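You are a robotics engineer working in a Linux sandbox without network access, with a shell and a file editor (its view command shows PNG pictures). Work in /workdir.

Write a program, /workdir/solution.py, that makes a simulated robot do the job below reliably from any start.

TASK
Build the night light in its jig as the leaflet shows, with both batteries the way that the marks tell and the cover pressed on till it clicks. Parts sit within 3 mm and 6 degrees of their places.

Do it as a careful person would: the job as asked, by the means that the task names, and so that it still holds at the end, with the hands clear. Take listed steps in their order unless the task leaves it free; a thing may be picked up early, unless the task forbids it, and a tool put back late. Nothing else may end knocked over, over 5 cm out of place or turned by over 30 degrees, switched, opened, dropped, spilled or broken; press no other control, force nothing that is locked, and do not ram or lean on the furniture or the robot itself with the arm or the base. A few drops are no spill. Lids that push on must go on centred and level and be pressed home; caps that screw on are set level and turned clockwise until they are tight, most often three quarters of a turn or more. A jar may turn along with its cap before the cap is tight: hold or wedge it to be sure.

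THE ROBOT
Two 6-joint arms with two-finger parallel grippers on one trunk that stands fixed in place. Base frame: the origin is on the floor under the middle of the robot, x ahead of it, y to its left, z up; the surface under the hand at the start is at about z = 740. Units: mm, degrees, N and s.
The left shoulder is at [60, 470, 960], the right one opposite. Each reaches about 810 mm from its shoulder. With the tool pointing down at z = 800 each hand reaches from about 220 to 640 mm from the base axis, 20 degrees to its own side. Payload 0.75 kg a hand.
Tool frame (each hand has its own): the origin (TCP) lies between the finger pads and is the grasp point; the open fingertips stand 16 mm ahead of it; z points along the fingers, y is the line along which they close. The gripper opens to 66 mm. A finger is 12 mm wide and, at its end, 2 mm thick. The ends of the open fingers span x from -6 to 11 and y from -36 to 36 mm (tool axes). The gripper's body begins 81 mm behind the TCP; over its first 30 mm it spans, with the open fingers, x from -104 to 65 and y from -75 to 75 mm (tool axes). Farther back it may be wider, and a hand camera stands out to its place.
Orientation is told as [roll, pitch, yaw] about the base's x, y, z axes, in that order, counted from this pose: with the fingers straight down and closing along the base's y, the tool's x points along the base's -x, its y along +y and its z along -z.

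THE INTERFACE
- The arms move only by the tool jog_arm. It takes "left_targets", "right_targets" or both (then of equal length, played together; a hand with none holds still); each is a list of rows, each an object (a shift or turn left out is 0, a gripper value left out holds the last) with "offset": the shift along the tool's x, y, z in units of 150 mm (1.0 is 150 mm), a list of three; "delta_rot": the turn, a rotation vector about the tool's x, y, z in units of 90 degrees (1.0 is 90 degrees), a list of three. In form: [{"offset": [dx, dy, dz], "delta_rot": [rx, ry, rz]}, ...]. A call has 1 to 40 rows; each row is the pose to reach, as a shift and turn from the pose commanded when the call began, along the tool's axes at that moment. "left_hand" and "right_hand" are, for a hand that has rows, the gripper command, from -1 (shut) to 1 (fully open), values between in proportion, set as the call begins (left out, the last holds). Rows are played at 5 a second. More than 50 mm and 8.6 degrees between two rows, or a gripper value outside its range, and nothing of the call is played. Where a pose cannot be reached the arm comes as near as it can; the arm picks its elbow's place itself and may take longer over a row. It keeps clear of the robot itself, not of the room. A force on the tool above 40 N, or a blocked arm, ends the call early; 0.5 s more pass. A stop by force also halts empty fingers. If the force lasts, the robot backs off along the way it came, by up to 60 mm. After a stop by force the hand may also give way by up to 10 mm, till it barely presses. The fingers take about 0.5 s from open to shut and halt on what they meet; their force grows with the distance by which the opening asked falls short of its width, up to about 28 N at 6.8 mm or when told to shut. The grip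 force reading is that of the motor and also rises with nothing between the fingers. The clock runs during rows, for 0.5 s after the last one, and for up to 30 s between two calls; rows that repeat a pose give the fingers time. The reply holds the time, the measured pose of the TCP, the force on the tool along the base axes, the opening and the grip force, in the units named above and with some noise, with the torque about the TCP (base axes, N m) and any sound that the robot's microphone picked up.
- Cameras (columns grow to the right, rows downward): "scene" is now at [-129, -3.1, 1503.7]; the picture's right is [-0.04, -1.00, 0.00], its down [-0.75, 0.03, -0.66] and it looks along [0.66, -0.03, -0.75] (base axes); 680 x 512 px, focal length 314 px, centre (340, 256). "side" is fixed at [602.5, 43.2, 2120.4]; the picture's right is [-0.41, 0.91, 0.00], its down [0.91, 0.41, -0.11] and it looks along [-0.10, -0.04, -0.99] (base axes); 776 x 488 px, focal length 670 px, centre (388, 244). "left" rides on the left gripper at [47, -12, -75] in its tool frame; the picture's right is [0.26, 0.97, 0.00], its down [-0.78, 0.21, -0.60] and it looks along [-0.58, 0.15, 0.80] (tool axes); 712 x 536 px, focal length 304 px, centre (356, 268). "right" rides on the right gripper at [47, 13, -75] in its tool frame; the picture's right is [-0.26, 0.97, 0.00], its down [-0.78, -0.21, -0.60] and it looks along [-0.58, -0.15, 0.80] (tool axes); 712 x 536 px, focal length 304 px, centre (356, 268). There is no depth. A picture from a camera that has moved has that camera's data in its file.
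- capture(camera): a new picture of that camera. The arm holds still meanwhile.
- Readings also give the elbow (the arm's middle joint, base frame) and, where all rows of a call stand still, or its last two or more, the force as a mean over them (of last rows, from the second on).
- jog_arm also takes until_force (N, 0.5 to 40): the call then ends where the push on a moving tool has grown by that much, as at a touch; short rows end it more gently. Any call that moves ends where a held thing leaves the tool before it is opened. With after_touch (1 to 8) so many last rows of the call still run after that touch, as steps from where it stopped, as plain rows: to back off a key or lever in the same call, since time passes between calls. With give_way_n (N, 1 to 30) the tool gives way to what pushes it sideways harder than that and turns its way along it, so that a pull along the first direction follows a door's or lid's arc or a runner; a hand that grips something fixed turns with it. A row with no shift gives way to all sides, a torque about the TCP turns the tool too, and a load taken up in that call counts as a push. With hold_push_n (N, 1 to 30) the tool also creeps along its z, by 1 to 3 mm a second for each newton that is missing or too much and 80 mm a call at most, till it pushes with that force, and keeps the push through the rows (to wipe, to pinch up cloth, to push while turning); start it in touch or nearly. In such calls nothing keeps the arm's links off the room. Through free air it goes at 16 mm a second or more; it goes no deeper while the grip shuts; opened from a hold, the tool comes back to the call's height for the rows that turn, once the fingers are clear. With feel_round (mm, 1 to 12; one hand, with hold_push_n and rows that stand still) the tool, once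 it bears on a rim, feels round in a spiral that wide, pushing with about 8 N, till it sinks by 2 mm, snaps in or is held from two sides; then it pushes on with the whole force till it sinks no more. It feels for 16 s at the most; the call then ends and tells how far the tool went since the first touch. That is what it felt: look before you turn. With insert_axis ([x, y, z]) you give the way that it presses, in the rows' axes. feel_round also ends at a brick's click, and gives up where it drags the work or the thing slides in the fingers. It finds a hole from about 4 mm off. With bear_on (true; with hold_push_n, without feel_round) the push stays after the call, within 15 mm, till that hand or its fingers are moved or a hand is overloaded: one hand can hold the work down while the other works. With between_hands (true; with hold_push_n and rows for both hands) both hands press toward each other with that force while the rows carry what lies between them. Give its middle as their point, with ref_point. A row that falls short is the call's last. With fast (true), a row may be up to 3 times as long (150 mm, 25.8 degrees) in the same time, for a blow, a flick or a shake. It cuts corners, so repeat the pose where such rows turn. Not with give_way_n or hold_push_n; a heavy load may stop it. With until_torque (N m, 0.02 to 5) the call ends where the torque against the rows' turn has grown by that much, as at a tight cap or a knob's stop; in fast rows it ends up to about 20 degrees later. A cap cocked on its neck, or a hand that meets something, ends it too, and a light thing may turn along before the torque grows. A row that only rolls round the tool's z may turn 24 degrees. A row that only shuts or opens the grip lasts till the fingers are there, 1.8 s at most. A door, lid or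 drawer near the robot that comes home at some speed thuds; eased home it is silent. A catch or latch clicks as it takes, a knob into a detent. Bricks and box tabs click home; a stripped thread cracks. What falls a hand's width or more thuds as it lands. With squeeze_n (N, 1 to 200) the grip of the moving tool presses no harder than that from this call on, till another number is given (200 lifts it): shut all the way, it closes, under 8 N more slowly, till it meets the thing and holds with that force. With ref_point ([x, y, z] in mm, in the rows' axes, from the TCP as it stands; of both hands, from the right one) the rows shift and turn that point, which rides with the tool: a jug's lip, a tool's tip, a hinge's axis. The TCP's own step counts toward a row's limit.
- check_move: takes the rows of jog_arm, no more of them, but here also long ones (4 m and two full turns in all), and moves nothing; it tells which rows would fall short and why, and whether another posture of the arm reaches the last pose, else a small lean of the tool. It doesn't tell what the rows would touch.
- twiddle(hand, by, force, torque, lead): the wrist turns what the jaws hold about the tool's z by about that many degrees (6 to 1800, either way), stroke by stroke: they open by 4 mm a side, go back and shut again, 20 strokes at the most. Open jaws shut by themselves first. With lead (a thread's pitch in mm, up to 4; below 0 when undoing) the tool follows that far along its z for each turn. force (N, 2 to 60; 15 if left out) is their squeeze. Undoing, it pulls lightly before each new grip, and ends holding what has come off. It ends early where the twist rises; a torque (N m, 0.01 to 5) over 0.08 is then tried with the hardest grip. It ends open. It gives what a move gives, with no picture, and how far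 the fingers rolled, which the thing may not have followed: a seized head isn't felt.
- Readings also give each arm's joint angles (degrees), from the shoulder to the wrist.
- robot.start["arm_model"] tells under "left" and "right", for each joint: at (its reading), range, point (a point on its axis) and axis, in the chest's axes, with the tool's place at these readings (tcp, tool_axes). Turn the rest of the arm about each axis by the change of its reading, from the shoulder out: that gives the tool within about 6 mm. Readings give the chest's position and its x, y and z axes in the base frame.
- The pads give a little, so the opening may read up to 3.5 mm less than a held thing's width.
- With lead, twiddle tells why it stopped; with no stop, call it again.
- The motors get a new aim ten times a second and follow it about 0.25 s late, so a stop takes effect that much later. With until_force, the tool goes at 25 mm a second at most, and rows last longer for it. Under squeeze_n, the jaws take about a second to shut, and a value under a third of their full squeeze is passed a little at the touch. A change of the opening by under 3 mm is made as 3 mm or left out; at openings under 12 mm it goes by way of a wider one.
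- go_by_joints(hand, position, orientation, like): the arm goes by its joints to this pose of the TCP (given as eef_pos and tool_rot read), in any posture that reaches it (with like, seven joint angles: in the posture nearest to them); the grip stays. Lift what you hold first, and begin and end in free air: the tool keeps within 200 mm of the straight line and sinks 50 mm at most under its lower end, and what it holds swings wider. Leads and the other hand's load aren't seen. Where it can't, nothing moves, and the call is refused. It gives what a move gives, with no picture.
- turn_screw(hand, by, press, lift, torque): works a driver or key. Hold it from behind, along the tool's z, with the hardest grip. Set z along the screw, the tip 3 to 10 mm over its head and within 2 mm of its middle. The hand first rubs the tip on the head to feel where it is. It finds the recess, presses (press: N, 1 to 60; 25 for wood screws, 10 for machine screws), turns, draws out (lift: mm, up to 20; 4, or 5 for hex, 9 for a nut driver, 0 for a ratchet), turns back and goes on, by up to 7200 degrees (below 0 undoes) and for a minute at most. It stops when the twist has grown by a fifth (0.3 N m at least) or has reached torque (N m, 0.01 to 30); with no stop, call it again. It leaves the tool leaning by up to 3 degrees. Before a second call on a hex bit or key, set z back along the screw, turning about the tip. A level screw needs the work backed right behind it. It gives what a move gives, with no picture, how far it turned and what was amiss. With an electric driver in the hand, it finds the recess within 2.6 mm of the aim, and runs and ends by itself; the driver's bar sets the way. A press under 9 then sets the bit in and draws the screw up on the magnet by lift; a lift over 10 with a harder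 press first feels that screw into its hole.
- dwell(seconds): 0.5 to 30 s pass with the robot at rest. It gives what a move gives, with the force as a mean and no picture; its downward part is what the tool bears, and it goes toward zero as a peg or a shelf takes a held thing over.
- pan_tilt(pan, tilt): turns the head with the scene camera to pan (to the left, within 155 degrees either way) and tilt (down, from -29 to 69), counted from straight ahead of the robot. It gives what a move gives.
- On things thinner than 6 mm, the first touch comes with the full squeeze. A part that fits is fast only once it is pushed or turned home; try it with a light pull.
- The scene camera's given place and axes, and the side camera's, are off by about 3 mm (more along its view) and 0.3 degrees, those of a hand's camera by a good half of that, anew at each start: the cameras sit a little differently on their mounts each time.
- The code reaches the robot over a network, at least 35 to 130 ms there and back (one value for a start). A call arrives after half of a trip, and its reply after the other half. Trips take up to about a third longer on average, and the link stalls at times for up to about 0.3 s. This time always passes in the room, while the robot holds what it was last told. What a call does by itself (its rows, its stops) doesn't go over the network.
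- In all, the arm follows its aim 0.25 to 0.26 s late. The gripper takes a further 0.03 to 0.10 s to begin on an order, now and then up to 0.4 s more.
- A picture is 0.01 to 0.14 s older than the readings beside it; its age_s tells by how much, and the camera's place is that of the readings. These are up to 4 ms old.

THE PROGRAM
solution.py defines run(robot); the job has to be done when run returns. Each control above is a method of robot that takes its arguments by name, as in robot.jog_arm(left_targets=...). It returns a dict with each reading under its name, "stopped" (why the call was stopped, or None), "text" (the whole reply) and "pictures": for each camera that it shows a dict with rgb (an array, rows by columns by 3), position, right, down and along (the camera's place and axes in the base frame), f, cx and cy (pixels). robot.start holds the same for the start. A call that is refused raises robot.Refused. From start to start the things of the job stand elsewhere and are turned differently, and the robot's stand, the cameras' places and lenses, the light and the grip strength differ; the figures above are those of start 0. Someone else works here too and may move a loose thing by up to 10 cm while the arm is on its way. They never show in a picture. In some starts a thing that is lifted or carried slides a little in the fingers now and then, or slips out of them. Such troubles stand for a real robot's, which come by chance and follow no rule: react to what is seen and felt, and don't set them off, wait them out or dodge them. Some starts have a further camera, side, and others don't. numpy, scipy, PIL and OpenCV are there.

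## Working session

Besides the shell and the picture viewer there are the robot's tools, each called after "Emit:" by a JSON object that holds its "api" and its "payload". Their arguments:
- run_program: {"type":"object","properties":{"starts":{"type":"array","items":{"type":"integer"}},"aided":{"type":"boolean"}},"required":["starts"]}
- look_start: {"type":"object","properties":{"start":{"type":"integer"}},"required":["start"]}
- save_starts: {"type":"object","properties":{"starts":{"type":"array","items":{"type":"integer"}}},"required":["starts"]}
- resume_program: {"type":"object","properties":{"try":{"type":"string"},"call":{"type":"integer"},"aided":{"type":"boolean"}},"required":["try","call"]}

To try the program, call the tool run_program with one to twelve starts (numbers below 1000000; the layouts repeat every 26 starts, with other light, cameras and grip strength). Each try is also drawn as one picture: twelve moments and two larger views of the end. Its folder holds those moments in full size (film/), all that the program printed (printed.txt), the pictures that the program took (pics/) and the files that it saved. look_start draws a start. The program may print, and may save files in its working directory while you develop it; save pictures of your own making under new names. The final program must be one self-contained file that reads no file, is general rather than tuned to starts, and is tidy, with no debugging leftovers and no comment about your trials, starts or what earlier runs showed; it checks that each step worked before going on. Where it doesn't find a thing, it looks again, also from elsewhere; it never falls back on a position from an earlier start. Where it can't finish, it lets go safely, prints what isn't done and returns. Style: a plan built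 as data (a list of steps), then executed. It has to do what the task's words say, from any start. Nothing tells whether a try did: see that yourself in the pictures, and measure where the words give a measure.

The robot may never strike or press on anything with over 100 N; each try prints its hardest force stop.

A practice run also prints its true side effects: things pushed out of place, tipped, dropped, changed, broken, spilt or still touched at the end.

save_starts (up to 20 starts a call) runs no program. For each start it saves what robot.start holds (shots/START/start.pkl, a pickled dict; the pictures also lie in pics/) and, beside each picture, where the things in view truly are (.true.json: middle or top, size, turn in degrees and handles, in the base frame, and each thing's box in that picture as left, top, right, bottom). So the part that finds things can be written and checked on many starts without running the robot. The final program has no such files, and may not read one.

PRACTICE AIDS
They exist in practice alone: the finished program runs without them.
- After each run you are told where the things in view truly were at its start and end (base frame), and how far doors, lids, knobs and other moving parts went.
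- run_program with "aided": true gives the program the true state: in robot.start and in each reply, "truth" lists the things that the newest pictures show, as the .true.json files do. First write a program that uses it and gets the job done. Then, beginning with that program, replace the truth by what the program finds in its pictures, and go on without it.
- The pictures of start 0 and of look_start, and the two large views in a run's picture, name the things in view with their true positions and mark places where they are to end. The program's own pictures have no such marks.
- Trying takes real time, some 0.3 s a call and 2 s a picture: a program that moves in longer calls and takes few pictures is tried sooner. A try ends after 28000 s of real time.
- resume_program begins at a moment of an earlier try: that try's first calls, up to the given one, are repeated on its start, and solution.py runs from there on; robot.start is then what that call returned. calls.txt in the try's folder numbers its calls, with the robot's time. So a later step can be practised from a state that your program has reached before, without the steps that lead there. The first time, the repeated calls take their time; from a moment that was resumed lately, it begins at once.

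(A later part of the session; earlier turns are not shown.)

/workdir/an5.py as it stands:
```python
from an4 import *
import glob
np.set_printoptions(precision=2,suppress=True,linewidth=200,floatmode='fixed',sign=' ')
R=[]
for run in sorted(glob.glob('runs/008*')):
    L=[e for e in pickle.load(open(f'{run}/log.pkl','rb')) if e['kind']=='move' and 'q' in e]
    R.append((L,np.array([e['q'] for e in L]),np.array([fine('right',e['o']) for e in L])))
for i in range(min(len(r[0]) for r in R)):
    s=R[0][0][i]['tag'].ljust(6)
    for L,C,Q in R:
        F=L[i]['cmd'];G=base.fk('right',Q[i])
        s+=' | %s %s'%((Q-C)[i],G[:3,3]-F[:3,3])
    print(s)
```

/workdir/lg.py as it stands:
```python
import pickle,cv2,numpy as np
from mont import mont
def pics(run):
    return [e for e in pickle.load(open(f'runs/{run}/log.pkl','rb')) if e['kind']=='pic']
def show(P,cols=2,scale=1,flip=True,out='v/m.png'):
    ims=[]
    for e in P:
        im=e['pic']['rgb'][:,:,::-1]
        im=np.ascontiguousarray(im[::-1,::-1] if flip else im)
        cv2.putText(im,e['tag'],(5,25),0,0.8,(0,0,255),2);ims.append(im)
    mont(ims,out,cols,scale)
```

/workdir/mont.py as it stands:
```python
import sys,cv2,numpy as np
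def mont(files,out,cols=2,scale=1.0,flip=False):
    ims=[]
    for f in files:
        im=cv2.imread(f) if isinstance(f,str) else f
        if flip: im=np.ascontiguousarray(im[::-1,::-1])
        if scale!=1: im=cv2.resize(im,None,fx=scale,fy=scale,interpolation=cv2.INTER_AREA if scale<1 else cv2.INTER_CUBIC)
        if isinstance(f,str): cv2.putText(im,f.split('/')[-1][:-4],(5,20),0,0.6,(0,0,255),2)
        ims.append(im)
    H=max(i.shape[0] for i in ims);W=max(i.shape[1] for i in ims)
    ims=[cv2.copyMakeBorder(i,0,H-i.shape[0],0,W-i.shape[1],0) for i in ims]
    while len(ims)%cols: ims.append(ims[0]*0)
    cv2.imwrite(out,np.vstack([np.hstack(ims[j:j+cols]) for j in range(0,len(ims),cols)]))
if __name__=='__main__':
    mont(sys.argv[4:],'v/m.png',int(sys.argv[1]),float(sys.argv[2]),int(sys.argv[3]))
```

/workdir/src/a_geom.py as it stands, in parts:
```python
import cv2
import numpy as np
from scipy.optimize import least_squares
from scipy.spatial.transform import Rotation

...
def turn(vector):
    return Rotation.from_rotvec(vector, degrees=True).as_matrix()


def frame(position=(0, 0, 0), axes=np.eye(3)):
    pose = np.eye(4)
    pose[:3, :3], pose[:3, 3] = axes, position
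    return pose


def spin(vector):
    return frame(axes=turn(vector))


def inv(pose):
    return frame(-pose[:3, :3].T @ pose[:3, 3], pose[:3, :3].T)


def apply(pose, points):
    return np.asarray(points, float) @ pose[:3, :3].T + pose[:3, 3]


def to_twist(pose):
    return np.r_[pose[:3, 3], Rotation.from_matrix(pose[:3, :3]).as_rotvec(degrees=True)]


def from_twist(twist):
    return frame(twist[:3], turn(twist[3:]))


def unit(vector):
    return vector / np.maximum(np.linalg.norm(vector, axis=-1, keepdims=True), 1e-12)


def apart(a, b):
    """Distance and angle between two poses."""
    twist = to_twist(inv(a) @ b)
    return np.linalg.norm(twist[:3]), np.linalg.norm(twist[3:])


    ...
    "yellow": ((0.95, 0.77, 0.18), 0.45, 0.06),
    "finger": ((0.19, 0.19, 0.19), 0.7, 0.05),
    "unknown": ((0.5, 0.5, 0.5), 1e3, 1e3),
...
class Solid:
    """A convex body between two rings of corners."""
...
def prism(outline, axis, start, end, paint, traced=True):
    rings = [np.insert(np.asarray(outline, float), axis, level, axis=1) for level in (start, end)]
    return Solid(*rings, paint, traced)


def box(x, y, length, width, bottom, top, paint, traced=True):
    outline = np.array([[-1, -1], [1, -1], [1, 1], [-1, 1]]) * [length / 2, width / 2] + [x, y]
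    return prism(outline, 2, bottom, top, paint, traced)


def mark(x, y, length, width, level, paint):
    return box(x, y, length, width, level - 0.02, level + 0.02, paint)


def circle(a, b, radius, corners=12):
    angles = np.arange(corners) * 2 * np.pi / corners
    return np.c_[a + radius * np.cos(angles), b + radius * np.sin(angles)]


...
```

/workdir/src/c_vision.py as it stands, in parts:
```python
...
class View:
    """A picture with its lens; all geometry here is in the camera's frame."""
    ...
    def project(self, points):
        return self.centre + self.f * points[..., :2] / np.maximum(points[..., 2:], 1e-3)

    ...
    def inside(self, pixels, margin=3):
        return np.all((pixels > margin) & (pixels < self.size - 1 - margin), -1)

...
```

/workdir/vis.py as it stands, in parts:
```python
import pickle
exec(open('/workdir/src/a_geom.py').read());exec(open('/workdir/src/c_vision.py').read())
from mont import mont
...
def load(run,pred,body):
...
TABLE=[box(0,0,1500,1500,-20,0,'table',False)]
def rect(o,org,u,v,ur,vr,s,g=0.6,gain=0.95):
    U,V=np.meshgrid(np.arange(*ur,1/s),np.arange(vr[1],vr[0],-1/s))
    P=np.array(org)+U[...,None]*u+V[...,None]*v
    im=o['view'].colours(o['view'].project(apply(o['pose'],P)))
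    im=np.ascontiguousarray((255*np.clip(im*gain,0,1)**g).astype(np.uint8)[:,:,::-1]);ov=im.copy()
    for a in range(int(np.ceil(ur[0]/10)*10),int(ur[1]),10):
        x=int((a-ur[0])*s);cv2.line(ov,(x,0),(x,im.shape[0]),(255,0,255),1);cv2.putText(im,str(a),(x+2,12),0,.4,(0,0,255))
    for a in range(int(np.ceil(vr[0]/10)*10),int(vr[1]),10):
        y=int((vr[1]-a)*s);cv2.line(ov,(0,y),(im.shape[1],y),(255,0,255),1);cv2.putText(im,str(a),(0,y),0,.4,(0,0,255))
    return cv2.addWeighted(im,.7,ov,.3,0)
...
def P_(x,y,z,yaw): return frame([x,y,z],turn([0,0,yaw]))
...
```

```bash
cd /workdir; sed -i 's/runs\/007/runs\/008/' an5.py; python an5.py; head -12 runs/008_start0/calls.txt
```

```text
far    | [-0.28  0.77  0.83  0.04  0.36 -0.25] [ -3.13  -5.17 -14.51] | [-0.27  0.68  0.90 -0.24  0.41 -0.25] [ -3.17  -5.83 -14.45]
far    | [-0.08  0.52  1.13 -0.73 -0.08 -0.14] [ -3.01  -5.27 -14.42] | [-0.14  0.74  0.75 -0.67  0.14 -0.17] [ -2.45  -5.26 -14.52]
up     | [-0.11  0.69  0.87 -0.71 -0.03 -0.19] [ -2.36  -5.27 -14.69] | [-0.22  0.59  1.28 -0.17 -0.25 -0.50] [ -2.44  -5.56 -15.04]
up     | [-0.11  0.67  0.79 -0.45  0.18 -0.26] [ -3.00  -4.64 -13.55] | [-0.22  0.55  1.30 -0.14 -0.32 -0.56] [ -2.23  -5.37 -14.49]
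up     | [-0.14  0.61  0.84 -0.51  0.10 -0.32] [ -2.53  -4.97 -13.29] | [-0.26  0.53  1.31 -0.13 -0.34 -0.63] [ -1.81  -5.68 -14.25]
up     | [-0.17  0.56  0.91 -0.51 -0.06 -0.39] [ -1.83  -5.16 -12.95] | [-0.28  0.85  0.57 -0.20  0.30  0.00] [ -1.88  -5.39 -13.82]
up     | [-0.20  0.56  0.93 -0.03 -0.14 -0.45] [ -1.91  -4.35 -12.31] | [-0.31  0.79  0.63 -0.24  0.25 -0.06] [ -1.55  -5.72 -13.59]
up     | [-0.22  0.51  0.99 -0.09 -0.21 -0.51] [ -1.52  -4.66 -12.07] | [-0.26  0.73  0.69 -0.32  0.19 -0.03] [ -1.77  -5.44 -13.34]
up     | [-0.24  0.62  0.95 -0.17  0.01 -0.48] [ -2.05  -5.27 -13.34] | [-0.25  0.67  0.76 -0.38  0.03 -0.08] [ -1.32  -5.45 -13.11]
up     | [-0.28  0.67  0.90 -0.23 -0.01 -0.45] [ -1.61  -5.61 -13.71] | [-0.25  0.62  0.80 -0.46 -0.15 -0.15] [ -0.76  -5.45 -12.85]
up     | [-0.29  0.60  0.96 -0.30 -0.17 -0.51] [ -0.97  -5.80 -13.39] | [-0.25  0.78  0.65 -0.50  0.17  0.19] [ -1.58  -5.71 -13.97]
up     | [-0.32  0.55  1.03 -0.35 -0.21 -0.57] [ -0.68  -6.18 -13.26] | [-0.26  0.70  0.74 -0.57 -0.04  0.13] [ -0.85  -5.90 -13.69]
up     | [-0.22  0.65  0.91 -0.41 -0.00 -0.22] [ -1.94  -5.52 -13.93] | [-0.23  0.68  0.72 -0.64 -0.02  0.10] [ -0.99  -5.75 -13.50]
up     | [-0.24  0.67  0.76 -0.46  0.10 -0.26] [ -1.59  -5.60 -13.30] | [-0.25  0.60  0.86 -0.69 -0.17  0.03] [ -0.60  -6.05 -13.40]
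up     | [-0.25  0.63  0.80 -0.52 -0.16 -0.31] [ -0.62  -5.63 -13.05] | [-0.26  0.92  0.52 -0.23  0.27  0.05] [ -1.95  -5.20 -14.36]
up     | [-0.29  0.83  0.65 -0.20 -0.10 -0.00] [ -0.76  -5.22 -13.86] | [-0.28  0.87  0.57 -0.29  0.21 -0.00] [ -1.55  -5.51 -14.12]
up     | [-0.27  0.76  0.79 -0.21 -0.27 -0.14] [ -0.63  -5.17 -13.82] | [-0.31  0.81  0.64 -0.26  0.14 -0.15] [ -1.23  -5.71 -13.79]
up     | [-0.28  0.72  0.86 -0.21 -0.35 -0.21] [ -0.45  -5.28 -13.76] | [-0.33  0.76  0.69 -0.32  0.07 -0.20] [ -0.83  -6.03 -13.64]
up     | [-0.28  0.92  0.36 -0.35  0.50 -0.15] [ -1.89  -5.58 -13.77] | [-0.23  0.74  0.72 -0.43  0.02 -0.06] [ -1.42  -5.42 -13.76]
up     | [-0.30  0.89  0.38 -0.41  0.46 -0.23] [ -1.50  -5.85 -13.61] | [-0.21  0.68  0.78 -0.50 -0.15 -0.11] [ -1.09  -5.27 -13.53]
up     | [-0.23  0.82  0.45 -0.42  0.31 -0.30] [ -1.64  -5.19 -13.11] | [-0.24  0.64  0.84 -0.05 -0.23 -0.16] [ -1.04  -4.60 -12.55]
up     | [-0.26  0.77  0.51 -0.48  0.24 -0.36] [ -1.25  -5.50 -12.95] | [-0.26  0.59  0.90 -0.05 -0.30 -0.23] [ -0.81  -4.70 -12.31]
up     | [-0.26  0.75  0.50 -0.52  0.08 -0.42] [ -0.57  -5.46 -12.67] | [-0.29  0.54  0.96 -0.09 -0.33 -0.30] [ -0.52  -5.07 -12.18]
up     | [-0.29  0.65  0.65  0.02  0.02 -0.46] [ -0.99  -4.63 -11.49] | [-0.26  0.66  0.90 -0.16 -0.20 -0.29] [ -1.14  -5.16 -13.34]
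up     | [-0.30  0.81  0.60 -0.03  0.17 -0.45] [ -1.44  -5.13 -13.12] | [-0.29  0.87  0.71 -0.23  0.06 -0.26] [ -1.49  -5.68 -14.84]
up     | [-0.27  0.75  0.67 -0.11 -0.00 -0.49] [ -1.18  -4.95 -12.99] | [-0.27  0.78  0.85 -0.31 -0.23 -0.31] [ -0.90  -5.55 -14.63]
up     | [-0.29  0.70  0.75 -0.18 -0.15 -0.55] [ -0.60  -5.20 -12.86] | [-0.29  0.70  0.93 -0.38 -0.37 -0.36] [ -0.35  -5.83 -14.34]
up     | [-0.29  0.60  0.86 -0.22 -0.03 -0.42] [ -1.19  -5.49 -12.65] | [-0.29  0.65  0.99 -0.43 -0.21 -0.14] [ -0.89  -6.15 -14.30]
down   | [-0.21  0.78  0.68 -0.11  0.20 -0.29] [ -2.45  -4.66 -13.46] | [-0.24  0.88  0.55 -0.31  0.25  0.20] [ -1.95  -5.28 -14.22]
down   | [-0.15  0.99  0.46 -0.18  0.30 -0.17] [ -2.92  -4.27 -14.73] | [-0.18  0.98  0.44 -0.39  0.22  0.31] [ -2.05  -4.85 -14.74]
down   | [-0.08  1.12  0.32 -0.13  0.43 -0.06] [ -3.75  -3.57 -15.28] | [-0.12  1.10  0.31 -0.34  0.33  0.44] [ -2.84  -4.15 -15.30]
down   | [-0.02  1.27  0.15 -0.03  0.69  0.08] [ -4.91  -2.95 -15.86] | [-0.05  1.22  0.19 -0.40  0.47  0.54] [ -3.61  -3.79 -16.16]
down   | [ 0.05  1.41  0.35 -0.29 -0.15  0.21] [ -3.39  -2.76 -18.68] | [ 0.01  1.32  0.16 -0.23  0.16  0.27] [ -3.41  -2.65 -16.65]
down   | [ 0.10  1.53  0.24 -0.18 -0.02  0.32] [ -4.23  -2.09 -19.25] | [ 0.07  1.45  0.06 -0.10  0.31  0.38] [ -4.44  -1.96 -17.33]
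down   | [ 0.13  1.65  0.14 -0.07  0.32  0.44] [ -5.62  -1.85 -19.95] | [ 0.14  1.58 -0.04 -0.26  0.14  0.32] [ -4.13  -1.58 -18.31]
down   | [ 0.22  1.76  0.61  0.06 -0.15 -0.05] [ -6.65  -1.70 -23.73] | [ 0.20  1.69  0.01 -0.15  0.14  0.34] [ -5.15  -1.10 -19.78]
down   | [ 0.26  1.85  0.53  0.16  0.06  0.08] [ -7.65  -1.24 -24.13] | [ 0.26  1.81 -0.09 -0.03  0.27  0.46] [ -6.03  -0.39 -20.27]
down   | [ 0.17  1.95  0.38  0.20  0.37  0.18] [ -7.76  -1.94 -24.50] | [ 0.31  1.90 -0.11 -0.22  0.40  0.39] [ -6.83  -0.59 -21.69]
down   | [ 0.20  2.06  0.27  0.11  0.28  0.02] [ -7.43  -1.74 -25.20] | [ 0.35  2.02 -0.15 -0.18  0.39  0.41] [ -7.29  -0.15 -22.65]
down   | [ 0.26  2.19  0.36  0.04 -0.17  0.14] [ -6.89  -1.36 -27.00] | [ 0.29  2.13  0.10 -0.09  0.15  0.12] [ -7.08  -1.00 -25.16]
down   | [ 0.24  2.32  0.23  0.14  0.43  0.24] [ -8.66  -1.75 -27.95] | [ 0.27  2.22  0.02  0.05  0.34  0.21] [ -7.58  -0.96 -25.53]
down   | [ 0.24  2.39  0.01 -0.14  0.77  0.37] [ -8.93  -2.23 -28.10] | [ 0.33  2.30  0.47  0.07 -0.17  0.16] [ -8.10  -1.04 -28.94]
down   | [ 0.29  2.50 -0.02 -0.14  0.21  0.25] [ -7.55  -1.35 -28.70] | [ 0.35  2.42  0.36 -0.00 -0.05  0.09] [ -8.45  -1.08 -29.83]
down   | [ 0.31  2.59 -0.11 -0.11  0.41  0.32] [ -8.30  -1.21 -29.32] | [ 0.23  2.51  0.24  0.04  0.30  0.21] [ -8.47  -2.10 -30.27]
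1 5.6 s jog_arm
2 7.1 s go_by_joints
3 7.9 s go_by_joints
4 8.8 s go_by_joints
5 9.6 s go_by_joints
6 10.4 s go_by_joints
7 11.2 s go_by_joints
8 12.1 s go_by_joints
9 12.9 s go_by_joints
10 13.7 s go_by_joints
11 14.5 s go_by_joints
12 15.3 s go_by_joints
```

```bash
cd /workdir && cat > m_bat.py <<'EOF'
from vis import *
import glob
ims=[]
for run,P in (('003_start0',[(443,81,747),(453,10,747)]),('004_start3',None),('005_start23',None)):
    try: A=pics(run)
    except Exception as ex: print(run,ex);continue
    for e in A:
        if e['cam'] not in('left','right') or not e.get('truth'): continue
        v=View(e['pic'])
        for t in e['truth']:
            if t['name']!='battery': continue
            c=apply(inv(v.pose),t['centre'])
            if not 40<c[2]<230: continue
            p=v.project(c)
            if not v.inside(p,60): continue
            r=int(45*304/c[2]);im=cv2.getRectSubPix(e['pic']['rgb'],(2*r,2*r),tuple(map(float,p)))[:,:,::-1]
            ims.append(cv2.resize(im,(220,220),interpolation=cv2.INTER_CUBIC))
print(len(ims))
ims=ims[::max(1,len(ims)//14)][:14]
# leaflet, straightened, from the scene camera
s=pickle.load(open('shots/0/start.pkl','rb'));v=View(s['pictures']['scene'])
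B=P_(876,-5,740,-82)
o=dict(view=v,pose=inv(v.pose)@B)
a=np.radians(63.5)
L=rect(o,[0,-96.5,0],X,np.array([0,np.cos(a),np.sin(a)]),(-240,240),(-20,320),1.6,1,0.85)
s=pickle.load(open('shots/9/start.pkl','rb'));v=View(s['pictures']['scene'])
o=dict(view=v,pose=inv(v.pose)@P_(796,-3,740,-98))
L2=rect(o,[0,-96.5,0],X,np.array([0,np.cos(a),np.sin(a)]),(-240,240),(-20,320),1.6,1,0.85)
mont(ims,'v/a.png',7);A=cv2.imread('v/a.png')
mont([A,np.hstack([L,L2])],'v/m.png',1)
EOF
sed -i 's/range(int(np.ceil(ur\[0\]\/10)\*10),int(ur\[1\]),10)/range(int(np.ceil(ur[0]\/G)*G),int(ur[1]),G)/; s/range(int(np.ceil(vr\[0\]\/10)\*10),int(vr\[1\]),10)/range(int(np.ceil(vr[0]\/G)*G),int(vr[1]),G)/; s/^def rect(o,org,u,v,ur,vr,s,g=0.6,gain=0.95):/&\n    G=10 if s>3 else 50/' vis.py; python m_bat.py
```

```text
003_start0 'kind'
12
```

View /workdir/v/m.png

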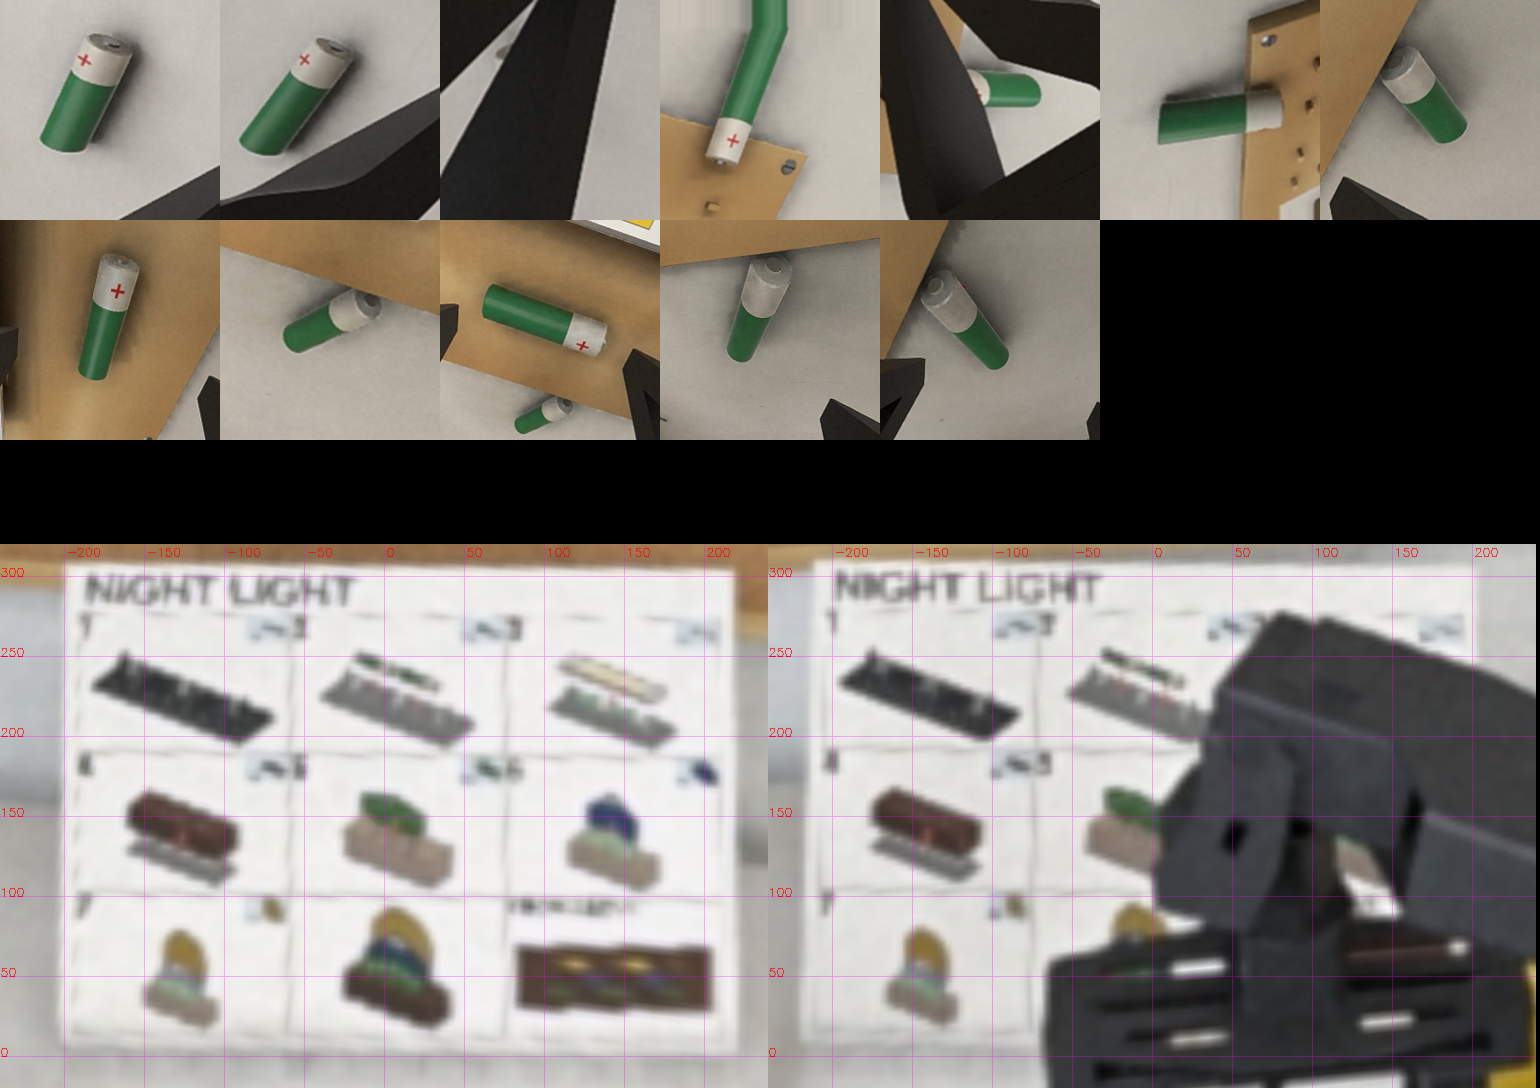

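```bash
cd /workdir && mkdir -p old && mv ex*.py m_*.py tri.py kin.py an5.py jig.pkl old/ && cp -r src old/src0 && python - <<'EOF'
s=open('src/a_geom.py').read()
s=s.replace('''import cv2
import numpy as np
from scipy.optimize import least_squares
''','''"""Builds the night light: two batteries, the light bar, the cover and three panes, in the leaflet's order.

The head camera finds the things roughly. The hand cameras then match shape models to the edges that they
see, and one Kalman filter holds the poses of all things together with the errors of both arms. While one
hand sets a part, the other hand's camera watches from the far side.
"""
from dataclasses import dataclass
from functools import lru_cache
from itertools import product

import cv2
import numpy as np
''')
s=s.replace('''def unit(vector):''','''def swing(axis, degrees):
    """Turns about the x, y or z axis (0, 1, 2) for any array of angles."""
    angle = np.radians(degrees)
    pose = np.tile(np.eye(4), np.shape(angle) + (1, 1))
    i, j = (axis + 1) % 3, (axis + 2) % 3
    pose[..., i, i] = pose[..., j, j] = np.cos(angle)
    pose[..., j, i], pose[..., i, j] = np.sin(angle), -np.sin(angle)
    return pose


def placed(x, y, z, yaw=0.0):
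    return frame((x, y, z)) @ swing(2, yaw)


def raised(pose, rise):
    return frame(rise * Z) @ pose


def adjoint(pose):
    """Carries a small twist from a frame to the one in which that frame's pose is given."""
    axes = pose[:3, :3]
    return np.block([[axes, np.radians(np.cross(pose[:3, 3], axes.T).T)], [np.zeros((3, 3)), axes]])


def spread(*deviations):
    return np.diag(np.square(deviations, dtype=float))


def unit(vector):''')
s=s.replace('''def spin(vector):
    return frame(axes=turn(vector))


''','')
s=s.replace('''    "finger":''','''    "glow": ((0.93, 0.87, 0.70), 0.3, 0.016),
    "paper": ((0.95, 0.95, 0.95), 0.14, 0.03),
    "finger":''')
open('src/a_geom.py','w').write(s)
EOF
cat > src/b_things.py <<'EOF'


# ---------------------------------------------------------------- the things of the job
# Each has x along its length, -y to its front and z up from its underside (a battery: from its axis).

TABLE_TOP = 740.0
WORK_AREA = (250, 900, -520, 560)


@dataclass
class Kind:
    solids: list            # what the cameras see
    hull: list              # what the arms keep clear of
    signs: tuple = ()       # for the search: (paint, whether it is there, points)
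    yaws: tuple = ()        # the turns that the search tries
    pitch: float = 8.0      # the search's grid
    blur: float = 0.0       # detail finer than this is averaged for the search
    level: float = 0.0      # its usual height over the table
    width: float = 0.0      # what the fingers hold
    opening: float = 0.0    # their gap around it
    holds: tuple = ()       # where the fingertips may go: (along, height, cost)
    rolls: tuple = ()       # turns about its length that a pick or a put may use: (degrees, cost)
    ends: tuple = (0, 180)  # turns about z that leave it the same
    entry: float = 0.0      # how far over its seat it first meets the guides
    hover: float = 0.0      # how far over its seat it is clear of everything


def grid(xs, ys, z):
    return np.array(list(product(xs, ys, [z])), float)


def around(length, width, z):
    """Points on the four sides of a rectangle."""
    shares = np.linspace(-0.4, 0.4, 4)
    return np.vstack([grid(shares * length, (-width / 2, width / 2), z),
                      grid((-length / 2, length / 2), shares * width, z)])


def either_way(*pairs):
    return ((0, 0.0),) + tuple((sign * angle, cost) for angle, cost in pairs for sign in (-1, 1))


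def plus_mark(x, y):
    return [mark(x, y, 6.8, 1.65, 18, "red"), mark(x, y, 1.65, 6.8, 18, "red")]


def jig_kind():
    rim = [box(0, side * 36.73, 209.5, 16.25, 0, 12, "wood") for side in (-1, 1)]
    rim += [box(side * 95.13, 0, 19.25, 57.2, 0, 12, "wood") for side in (-1, 1)]
    chassis = [box(0, 0, 157, 43, 4, 18, "black")]
    chassis += [prism(circle(x, 0, radius), 2, 18, top, "black")
                for x in (-68, 68) for radius, top in ((5, 33), (1.9, 41.5))]
    chassis += [box(x, 0, 5.5, 13, 18, 29, "unknown", False) for x in (-57.8, 0, 57.8)]
    chassis += [box(x, y, 6, 3, 18, 25, "black", False) for x in (-48, -10, 10, 48) for y in (-8.8, 8.8)]
    signs = (("black", True, grid(np.linspace(-72, 72, 8), (-19, 19), 15)),
             ("wood", True, around(190, 74, 12)), ("wood", False, around(236, 116, 6)))
    return Kind(rim + [box(0, 0, 171, 57.2, 4, 12, "black")] + chassis,
                [box(0, 0, 210, 90, 0, 12, "wood")] + chassis, signs, FACING_ROBOT, 5)


def tray_kind():
    board = [box(0, 0, 199.5, 229.4, 0, 8, "wood")]
    fittings = [box(x, 0, 8, 40, 8, 16, "wood", False) for x in (-40, 40)]
    fittings += [box(x, y, 6, 4, 8, 13, "wood", False) for x in (-63, -26, 26, 63) for y in (-84, -65)]
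    signs = (("wood", True, around(180, 210, 8)), ("wood", False, around(222, 254, 4)))
    return Kind(board + fittings, board + fittings, signs, FACING_ROBOT, 6)


def rack_kind():
    board = [box(0, 0, 140, 179.5, 0, 17.7, "wood")]
    signs = (("wood", True, np.vstack([around(128, 160, 18), grid((-40, 0, 40), (-80, -72), 18)])),
             ("wood", False, around(170, 212, 6)), ("black", False, grid((-40, 0, 40), (-40, 0, 40), 18)))
    return Kind(board, board, signs, FACING_ROBOT, 6)


def leaflet_kind():
    def on_sheet(points):
        return np.array([(u, 0.446 * v, 0.895 * v) for u, v in points])
    stand = [prism([(-4, 0), (130, 270), (140, 270), (196, 0)], 0, -213, 213, "unknown", False)]
    ink = [(-170, 234), (-135, 222), (-100, 210), (-20, 222), (25, 208), (135, 210), (-150, 148), (-115, 138),
           (0, 120), (0, 152), (135, 120), (135, 148), (-133, 32), (-133, 62), (-15, 44), (18, 30), (3, 75),
           (85, 48), (135, 48), (185, 48)]
    blank = [(u, v) for u in (-186, -82, -50, 52, 88, 184) for v in (118, 150)]
    blank += [(u, v) for u in (-180, -90, -50, 52) for v in (30, 60)] + [(u, 290) for u in (20, 100, 180)]
    return Kind(stand, stand, (("paper", False, on_sheet(ink)), ("paper", True, on_sheet(blank))), FACING_ROBOT)


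def battery_kind():
    solids = [prism(circle(0, 0, 7, 24), 0, -25, 9, "cell"), prism(circle(0, 0, 7, 24), 0, 9, 24, "white")]
    signs = (("cell", True, grid(np.linspace(-21, 5, 7), (-2, 2), 3)),
             ("cell", False, np.vstack([grid((-18, -8, 2), (-13, 13), 0), grid((-33, 17), (-3, 3), 0)])))
    return Kind(solids, [prism(circle(0, 0, 7.1, 16), 0, -25, 25, "cell")], signs, tuple(range(0, 360, 10)), 2.5,
                level=7, width=14, opening=30, holds=tuple((x, -4.5, (x / 9) ** 2) for x in (-8, -4, 0, 4, 8)),
                rolls=either_way((6, 0.3), (12, 1.0), (18, 2.5), (25, 6), (33, 12)), ends=(0,), entry=11, hover=24)


def bar_kind():
    body = [box(0, 0, 152, 36, 0, 7, "metal")]
    face = [mark(0, 0, 112.5, 32.2, 7, "white")]
    face += [mark((i - 3.5) * 13.72 - 0.4, j * 10.88, 8.1, 5.4, 7.03, "led") for i in range(8) for j in (-1, 0, 1)]
    face += [prism(circle(x, 0, 2.8), 2, 6.98, 7.02, "unknown") for x in (-68, 68)]
    signs = (("glow", True, grid(np.linspace(-46, 46, 7), (-7, 7), 7)), ("glow", False, around(134, 56, 7)))
    return Kind(body + face, body, signs, tuple(range(0, 180, 6)), 4, blur=4.5, level=14, width=36, opening=52,
                holds=tuple((x, z, (x / 32) ** 2 + cost) for x in range(-56, 57, 8) for z, cost in ((-2, 0), (1.2, 1))),
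                rolls=either_way((2, 0.8), (4, 3), (6, 7), (12, 30)), entry=9, hover=22)


def cover_kind():
    body = [box(0, 0, 170, 56, 0, 42.4, "brown")]
    slots = [mark(0, y, 91.7, 4, 42.4, "slot") for y in (-12, 0, 12)]
    signs = (("brown", True, grid(np.linspace(-74, 74, 8), (-20, 20), 40)),
             ("brown", False, np.vstack([around(236, 130, 22), around(210, 104, 22)])))
    return Kind(body + slots, body, signs, tuple(range(0, 180, 6)), 6, level=3, width=56, opening=66,
                holds=tuple((x, z, (x / 36) ** 2 + cost) for x in range(-64, 65, 8) for z, cost in ((20, 0), (28, 1))),
                rolls=either_way((2, 0.8), (4, 3), (6, 8), (12, 20), (18, 30)), entry=7, hover=44)


def pane_kind(top_edge, paint):
    """A pane from its upper outline, counted from the shoulders over its tab."""
    top_edge = np.array(top_edge, float) + [0, TAB_DEPTH]
    solids = [prism(np.vstack([[[60, TAB_DEPTH], [-60, TAB_DEPTH]], top_edge]), 1, -1.5, 1.5, paint),
              prism([(-45, 0), (45, 0), (45, TAB_DEPTH), (-45, TAB_DEPTH)], 1, -1.5, 1.5, paint)]
    holds = tuple((x, z, (x / 30) ** 2 + z / 40) for x in range(-40, 41, 10)
                  for z in np.arange(TAB_DEPTH + 12, np.interp(x, *top_edge.T) - 14, 8))
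    return Kind(solids, solids, width=3, opening=26, holds=holds, rolls=either_way((2, 1), (4, 4)), ends=(0,),
                entry=TAB_DEPTH, hover=TAB_DEPTH + 12)


FACING_ROBOT = tuple(range(-126, -53, 3))
TAB_DEPTH = 12.0
BAYS = (-29, 29)
BATTERIES = ("first battery", "second battery")
PANES = ("meadow pane", "mountain pane", "sun pane")
FIXTURES = ("jig", "tray", "rack")
RACK_SLOTS = [placed(0, y, 17.7 - TAB_DEPTH) for y in (-65, 0, 65)]
ROOM = [box(600, 0, 1200, 1800, TABLE_TOP - 30, TABLE_TOP, "table", False),
        box(0, 0, 380, 1100, 0, 835, "unknown", False)]


def make_kinds():
    arc = np.radians(np.linspace(180, 0, 25))
    return {"jig": jig_kind(), "tray": tray_kind(), "rack": rack_kind(), "leaflet": leaflet_kind(),
            "light bar": bar_kind(), "cover": cover_kind(), **dict.fromkeys(BATTERIES, battery_kind()),
            "meadow pane": pane_kind([(x, 48.1 - 16.3 * (x / 60) ** 2) for x in range(-60, 61, 12)], "green"),
            "mountain pane": pane_kind([(-60, 42.5), (-14, 81.2), (0, 86.1), (14, 81.2), (60, 42.5)], "blue"),
            "sun pane": pane_kind(np.c_[60 * np.cos(arc), 64.2 + 60 * np.sin(arc)], "yellow")}
EOF
cat > src/d_arms.py <<'EOF'


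# ---------------------------------------------------------------- the arms

SIDES = {"left": 1, "right": -1}
OTHER = {"left": "right", "right": "left"}
SHOULDER = np.array([60.0, 470.0, 960.0])
UPPER_ARM, FOREARM, HAND = np.array([60.0, 0.0, 300.0]), 300.0, 199.7
UPPER_LENGTH, BEND = np.linalg.norm(UPPER_ARM), np.degrees(np.arctan2(UPPER_ARM[0], UPPER_ARM[2]))
JOINT_AXES = (2, 1, 1, 2, 1, 2)
LINKS = [frame(shift) for shift in (0 * Z, UPPER_ARM, FOREARM * Z, 0 * Z, 0 * Z, HAND * Z)]
LOWEST = np.array([-120, -100, BEND + 8, -150, 10, -174])
HIGHEST = np.array([120, 69.8, 170, 150, 125, 174])
FRICTION = np.array([0.28, 0.9, 0.35, 0.2, 0.15, 0.25])
TOOL_DOWN = np.diag([-1.0, 1.0, -1.0])
PARKED = np.array([0.0, 0.0, 95.0, 0.0, 85.0, 0.0])


class Trouble(Exception):
    """A step went wrong in a way that a fresh try may mend."""


def joint_signs(side):
    return np.array([-SIDES[side], 1, 1, -SIDES[side], 1, -SIDES[side]])


def links(side, joints):
    """The frame of each joint and, last, of the tool."""
    pose, frames = frame(SHOULDER * [1, SIDES[side], 1]), []
    for axis, angle, link in zip(JOINT_AXES, np.moveaxis(joints * joint_signs(side), -1, 0), LINKS):
        frames.append(pose @ swing(axis, angle))
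        pose = frames[-1] @ link
    return frames + [pose]


def tool_at(side, joints):
    return links(side, joints)[-1]


def joint_slopes(side, joints, pose):
    """The twist of a frame that rides on the tool, for one degree of each joint."""
    back = inv(pose)
    return np.array([adjoint(back @ link)[:, 3 + axis] for link, axis in zip(links(side, joints), JOINT_AXES)]).T \
        * joint_signs(side)


def joints_for(side, tool):
    """The elbow-up posture for any array of tool poses; the elbow is straight where they are out of reach."""
    x, y, z = np.moveaxis(tool[..., :3, 3] - HAND * tool[..., :3, 2] - SHOULDER * [1, SIDES[side], 1], -1, 0)
    cosine = (x * x + y * y + z * z - UPPER_LENGTH ** 2 - FOREARM ** 2) / (2 * UPPER_LENGTH * FOREARM)
    elbow = np.arccos(np.clip(cosine, -1, 1))
    pitch = np.arctan2(np.hypot(x, y), z) - np.arctan2(FOREARM * np.sin(elbow), UPPER_LENGTH + FOREARM * np.cos(elbow))
    azimuth, pitch, elbow = np.degrees([np.arctan2(y, x), pitch, elbow])
    rest = np.swapaxes(swing(2, azimuth) @ swing(1, pitch + elbow), -1, -2) @ tool
    wrist = np.degrees([np.arctan2(rest[..., 1, 2], rest[..., 0, 2]), np.arccos(np.clip(rest[..., 2, 2], -1, 1)),
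                        np.arctan2(rest[..., 2, 1], -rest[..., 2, 0])])
    return np.stack([azimuth, pitch - BEND, elbow + BEND, *wrist], -1) * joint_signs(side)


def strain(joints):
    """How near postures are to the joints' ends and to singular postures; infinite when too near."""
    turn_, shoulder, elbow, roll, wrist, twist = np.moveaxis(joints, -1, 0)
    nearness = np.stack([(np.abs(turn_) - 90) / 25, (shoulder - 63) / 6.3, (BEND + 36 - elbow) / 20, (elbow - 140) / 25,
                         (np.abs(roll) - 80) / 45, (40 - wrist) / 22, (wrist - 100) / 20, (np.abs(twist) - 150) / 18])
    return np.where(nearness.max(0) > 1, np.inf, 3 * np.sum(np.maximum(nearness, 0) ** 2, 0))


def sag(side, joints):
    """How far the arm's weight draws each joint beyond its command."""
    elbow, tool = (np.linalg.norm(link[:2, 3] - SHOULDER[:2] * [1, SIDES[side]]) for link in links(side, joints)[2::4])
    return np.array([0, 1.65 * tool / 665, 0.45 * (tool - elbow) / 370, 0, 0, 0])


def read_tool(reply, side):
    axes = Rotation.from_euler("xyz", reply[f"{side}_tool_rot"], degrees=True).as_matrix() @ TOOL_DOWN
    return frame(reply[f"{side}_eef_pos"], axes)


def sharpen(side, joints, tool):
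    """Joint readings refined by the finer reading of the tool's pose."""
    weights = np.array([10, 10, 10, 25, 25, 25])
    rough = tool_at(side, joints)
    slopes = weights[:, None] * joint_slopes(side, joints, rough)
    return joints + np.linalg.solve(slopes.T @ slopes + 1000 * np.eye(6), slopes.T @ (weights * to_twist(inv(rough) @ tool)))


def between(side, start, end, pace):
    """Postures from start (left out) to end, so close that the tool goes at most pace mm or pace / 4 degrees."""
    tools = tool_at(side, np.linspace(start, end, 9))
    way = np.max([apart(a, b) for a, b in zip(tools, tools[1:])], 0) * [8, 32]
    return np.linspace(start, end, int(max(*way, 4 * np.abs(end - start).max()) / pace) + 2)[1:]


FINGER_SECTIONS = ((16, -2, 8, 0.25, 1.95), (-30, -17.7, 17.5, 4.4, 21.2), (-42, -21, 28, 6, 32), (-80, -21, 28, 8, 32))
GRIPPER_BLOCKS = ((0, 0, 66, 150, -112, -81), (0, 0, 66, 80, -170, -112), (-72, 0, 80, 48, -140, -95),
                  (52, 0, 28, 50, -100, -68))


@lru_cache(maxsize=64)
def finger_solids(gap):
    rings = np.array([[(x, y + gap / 2, z) for x, y in ((x1, y0), (x1, y1), (x0, y1), (x0, y0))]
                      for z, x0, x1, y0, y1 in FINGER_SECTIONS])
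    return [Solid(rings[k] * [1, side, 1], rings[k + 1] * [1, side, 1], "finger", k == 0)
            for side in (-1, 1) for k in range(3)]


GRIPPER_BODY = [box(*block, "finger", False) for block in GRIPPER_BLOCKS]


def skin(solids, spacing):
    """Points along the edges of solids."""
    ends = np.vstack([solid.edges for solid in solids])
    points = np.vstack([np.linspace(a, b, int(np.linalg.norm(b - a) / spacing) + 2) for a, b in ends])
    return np.unique(np.round(points, 1), axis=0)


@lru_cache(maxsize=64)
def gripper_points(gap):
    """Points on the gripper, each with the berth that it needs: little at the fingertips, more farther back."""
    fingers = finger_solids(gap)
    points = np.vstack([skin(fingers[::3], 4), skin(fingers[1::3] + fingers[2::3] + GRIPPER_BODY, 12),
                        grid(range(-20, 21, 10), range(-60, 61, 10), -81)])
    return points, np.interp(points[:, 2], (-80, -30, 16), (7, 3, 0))


class Arm:
    """One arm: its readings, and commands that make up for the sag and the friction of its joints."""

    def __init__(self, side):
        self.side, self.aim, self.joints, self.gap = side, None, None, None
        self.drag, self.bias = np.zeros(6), np.zeros(6)

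    def read(self, reply):
        joints = np.delete(reply[f"{self.side}_joint angles"], 2)
        self.joints = sharpen(self.side, joints, read_tool(reply, self.side))
        self.gap = reply[f"{self.side}_finger_gap"]

    def commands(self, postures):
        """The joint commands that lead through these postures."""
        commands = []
        for last, posture in zip([self.joints, *postures], postures):
            self.drag = np.clip(self.drag + (posture - last) / (0.03 + 0.05 * FRICTION), -1, 1)
            command = posture - sag(self.side, posture) + FRICTION * self.drag + self.bias
            commands.append(np.clip(command, LOWEST, HIGHEST))
        return commands

    def learn(self, posture):
        """After a move through free air, takes up a part of what the joints fell short."""
        self.bias = np.clip(self.bias + 0.5 * (posture - self.joints), -0.8, 0.8)


class Arms:
    """The robot's calls."""

    def __init__(self, robot):
        self.robot, self.arms = robot, {side: Arm(side) for side in SIDES}
        self.take(robot.start)

    def __getitem__(self, side):
        return self.arms[side]

    def take(self, reply):
        self.reply = reply
        for arm in self.arms.values():
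            arm.read(reply)

    def go(self, side, posture):
        """Goes by the joints, through free air; this also makes the commanded pose known."""
        arm = self[side]
        command = arm.commands([posture])[0]
        aim = tool_at(side, command)
        angles = Rotation.from_matrix(aim[:3, :3] @ TOOL_DOWN).as_euler("xyz", degrees=True)
        self.take(self.robot.go_by_joints(hand=side, position=aim[:3, 3].tolist(), orientation=angles.tolist(),
                                          like=np.insert(command, 2, 0).tolist()))
        arm.aim = aim

    def follow(self, side, postures, **options):
        arm = self[side]
        commands = arm.commands(postures)
        commands = np.vstack([between(side, a, b, 32) for a, b in zip([joints_for(side, arm.aim), *commands], commands)])
        for first in range(0, len(commands), 40):
            self.jog(side, tool_at(side, commands[first:first + 40]), **options)

    def jog(self, side, aims, **options):
        arm = self[side]
        twists = [to_twist(inv(arm.aim) @ aim) for aim in aims]
        rows = [{"offset": (twist[:3] / 150).tolist(), "delta_rot": (twist[3:] / 90).tolist()} for twist in twists]
        self.take(self.robot.jog_arm(**{f"{side}_targets": rows}, **options))
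        arm.aim = aims[-1]
        if "commanded pose is now" in self.reply["text"]:
            arm.aim = read_tool(self.reply, side)
        if self.reply["stopped"]:
            raise Trouble(f"the {side} arm was stopped: {self.reply['stopped']}")

    def grip(self, side, gap):
        self.jog(side, [self[side].aim] * 3, **{f"{side}_hand": float(np.clip(gap / 33 - 1, -1, 1))})
EOF
cat > src/e_belief.py <<'EOF'


# ---------------------------------------------------------------- what is where

JOINT_ERRORS = spread(0.6, 0.7, 1.2, 2.0, 2.0, 4.0)
HAND_PLAY = spread(0.5, 0.5, 0.5, 0.2, 0.2, 0.2)
MOUNT_ERROR = spread(1.5, 1.5, 3.0, 0.2, 0.2, 0.2)
MODEL_ERROR = spread(0.1, 0.1, 0.15, 0.15, 0.1, 0.08)


class Belief:
    """A Kalman filter over a tree of frames, with six numbers to each.

    "left" is that arm, with the errors of its joint readings; "left hand" is the true tool, which has some
    play of its own; "left camera" rides on it. A thing hangs on the base frame or on the hand that holds it.
    """

    def __init__(self, arms):
        self.local, self.parent, self.slot, self.doubt = {}, {}, {}, np.zeros((0, 0))
        self.joints = {side: arms[side].joints for side in SIDES}
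        for side in SIDES:
            self.put(side, np.zeros(6), JOINT_ERRORS)
            self.put(f"{side} hand", np.eye(4), HAND_PLAY, side)

    def put(self, name, local, doubt, parent=None):
        if name not in self.slot:
            self.slot[name] = slice(len(self.doubt), len(self.doubt) + 6)
            self.doubt = np.pad(self.doubt, (0, 6))
        self.local[name], self.parent[name], slot = local, parent, self.slot[name]
        self.doubt[slot] = self.doubt[:, slot] = 0
        self.doubt[slot, slot] = doubt

    def forget(self, name):
        self.local.pop(name, None)

    def loosen(self, name, doubt):
        self.doubt[self.slot[name], self.slot[name]] += doubt

    def follow(self, side, joints):
        """Takes new joint readings; the farther the hand went, the less its former play tells."""
        way, angle = apart(tool_at(side, self.joints[side]), tool_at(side, joints))
        kept, hand = np.exp(-way / 120 - angle / 30 - 0.003), f"{side} hand"
        self.joints[side], self.local[hand] = joints, from_twist(kept * to_twist(self.local[hand]))
        self.doubt[self.slot[hand]] *= kept
        self.doubt[:, self.slot[hand]] *= kept
        self.loosen(hand, (1 - kept ** 2) * HAND_PLAY)

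    def pose(self, name):
        if name is None:
            return np.eye(4)
        if name in SIDES:
            return tool_at(name, self.joints[name] + self.local[name])
        return self.pose(self.parent[name]) @ self.local[name]

    def relative(self, viewer, name):
        return inv(self.pose(viewer)) @ self.pose(name)

    def slopes(self, viewer, name):
        """How the pose of a thing, as seen from the viewer, depends on all the numbers."""
        pose, slopes = self.pose(name), np.zeros((6, len(self.doubt)))
        for node, sign in ((name, 1), (viewer, -1)):
            while node is not None:
                slopes[:, self.slot[node]] += sign * (
                    joint_slopes(node, self.joints[node] + self.local[node], pose) if node in SIDES
                    else adjoint(inv(pose) @ self.pose(node)))
                node = self.parent[node]
        return slopes

    def relative_doubt(self, viewer, name):
        slopes = self.slopes(viewer, name)
        return slopes @ self.doubt @ slopes.T

    def learn(self, viewer, name, pose, doubt):
        """Takes in a fitted pose and its doubt, which began from relative_doubt plus MODEL_ERROR."""
        start, change = dict(self.local), np.zeros(len(self.doubt))
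        for _ in range(3):
            slopes = self.slopes(viewer, name)
            before = slopes @ self.doubt @ slopes.T + MODEL_ERROR
            gain = self.doubt @ slopes.T @ np.linalg.inv(before)
            change = gain @ (to_twist(inv(self.relative(viewer, name)) @ pose) + slopes @ change)
            for node, local in start.items():
                step = change[self.slot[node]]
                self.local[node] = local + step if node in SIDES else local @ from_twist(step)
        slopes = self.slopes(viewer, name)
        before = slopes @ self.doubt @ slopes.T + MODEL_ERROR
        gained = np.linalg.inv(doubt) - np.linalg.inv(self.prior)
EOF
python - <<'EOF'
s=open('/workdir/src/e_belief.py').read()
s=s[:s.index('    def learn(')]+'''    def learn(self, viewer, name, pose, knowledge):
        """Takes in a measured pose; knowledge is the inverse of its covariance and may be singular."""
        knowledge = np.linalg.solve(np.eye(6) + knowledge @ MODEL_ERROR, knowledge)
        start, change = dict(self.local), np.zeros(len(self.doubt))
        for _ in range(3):
            slopes = self.slopes(viewer, name)
            shared = self.doubt @ slopes.T
            gain = shared @ np.linalg.solve(np.eye(6) + knowledge @ slopes @ shared, knowledge)
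            change = gain @ (to_twist(inv(self.relative(viewer, name)) @ pose) + slopes @ change)
            for node, local in start.items():
                step = change[self.slot[node]]
                self.local[node] = local + step if node in SIDES else local @ from_twist(step)
        self.doubt = self.doubt - gain @ shared.T
        self.doubt = (self.doubt + self.doubt.T) / 2
'''
open('/workdir/src/e_belief.py','w').write(s)
EOF
```

```text
(no output)
```

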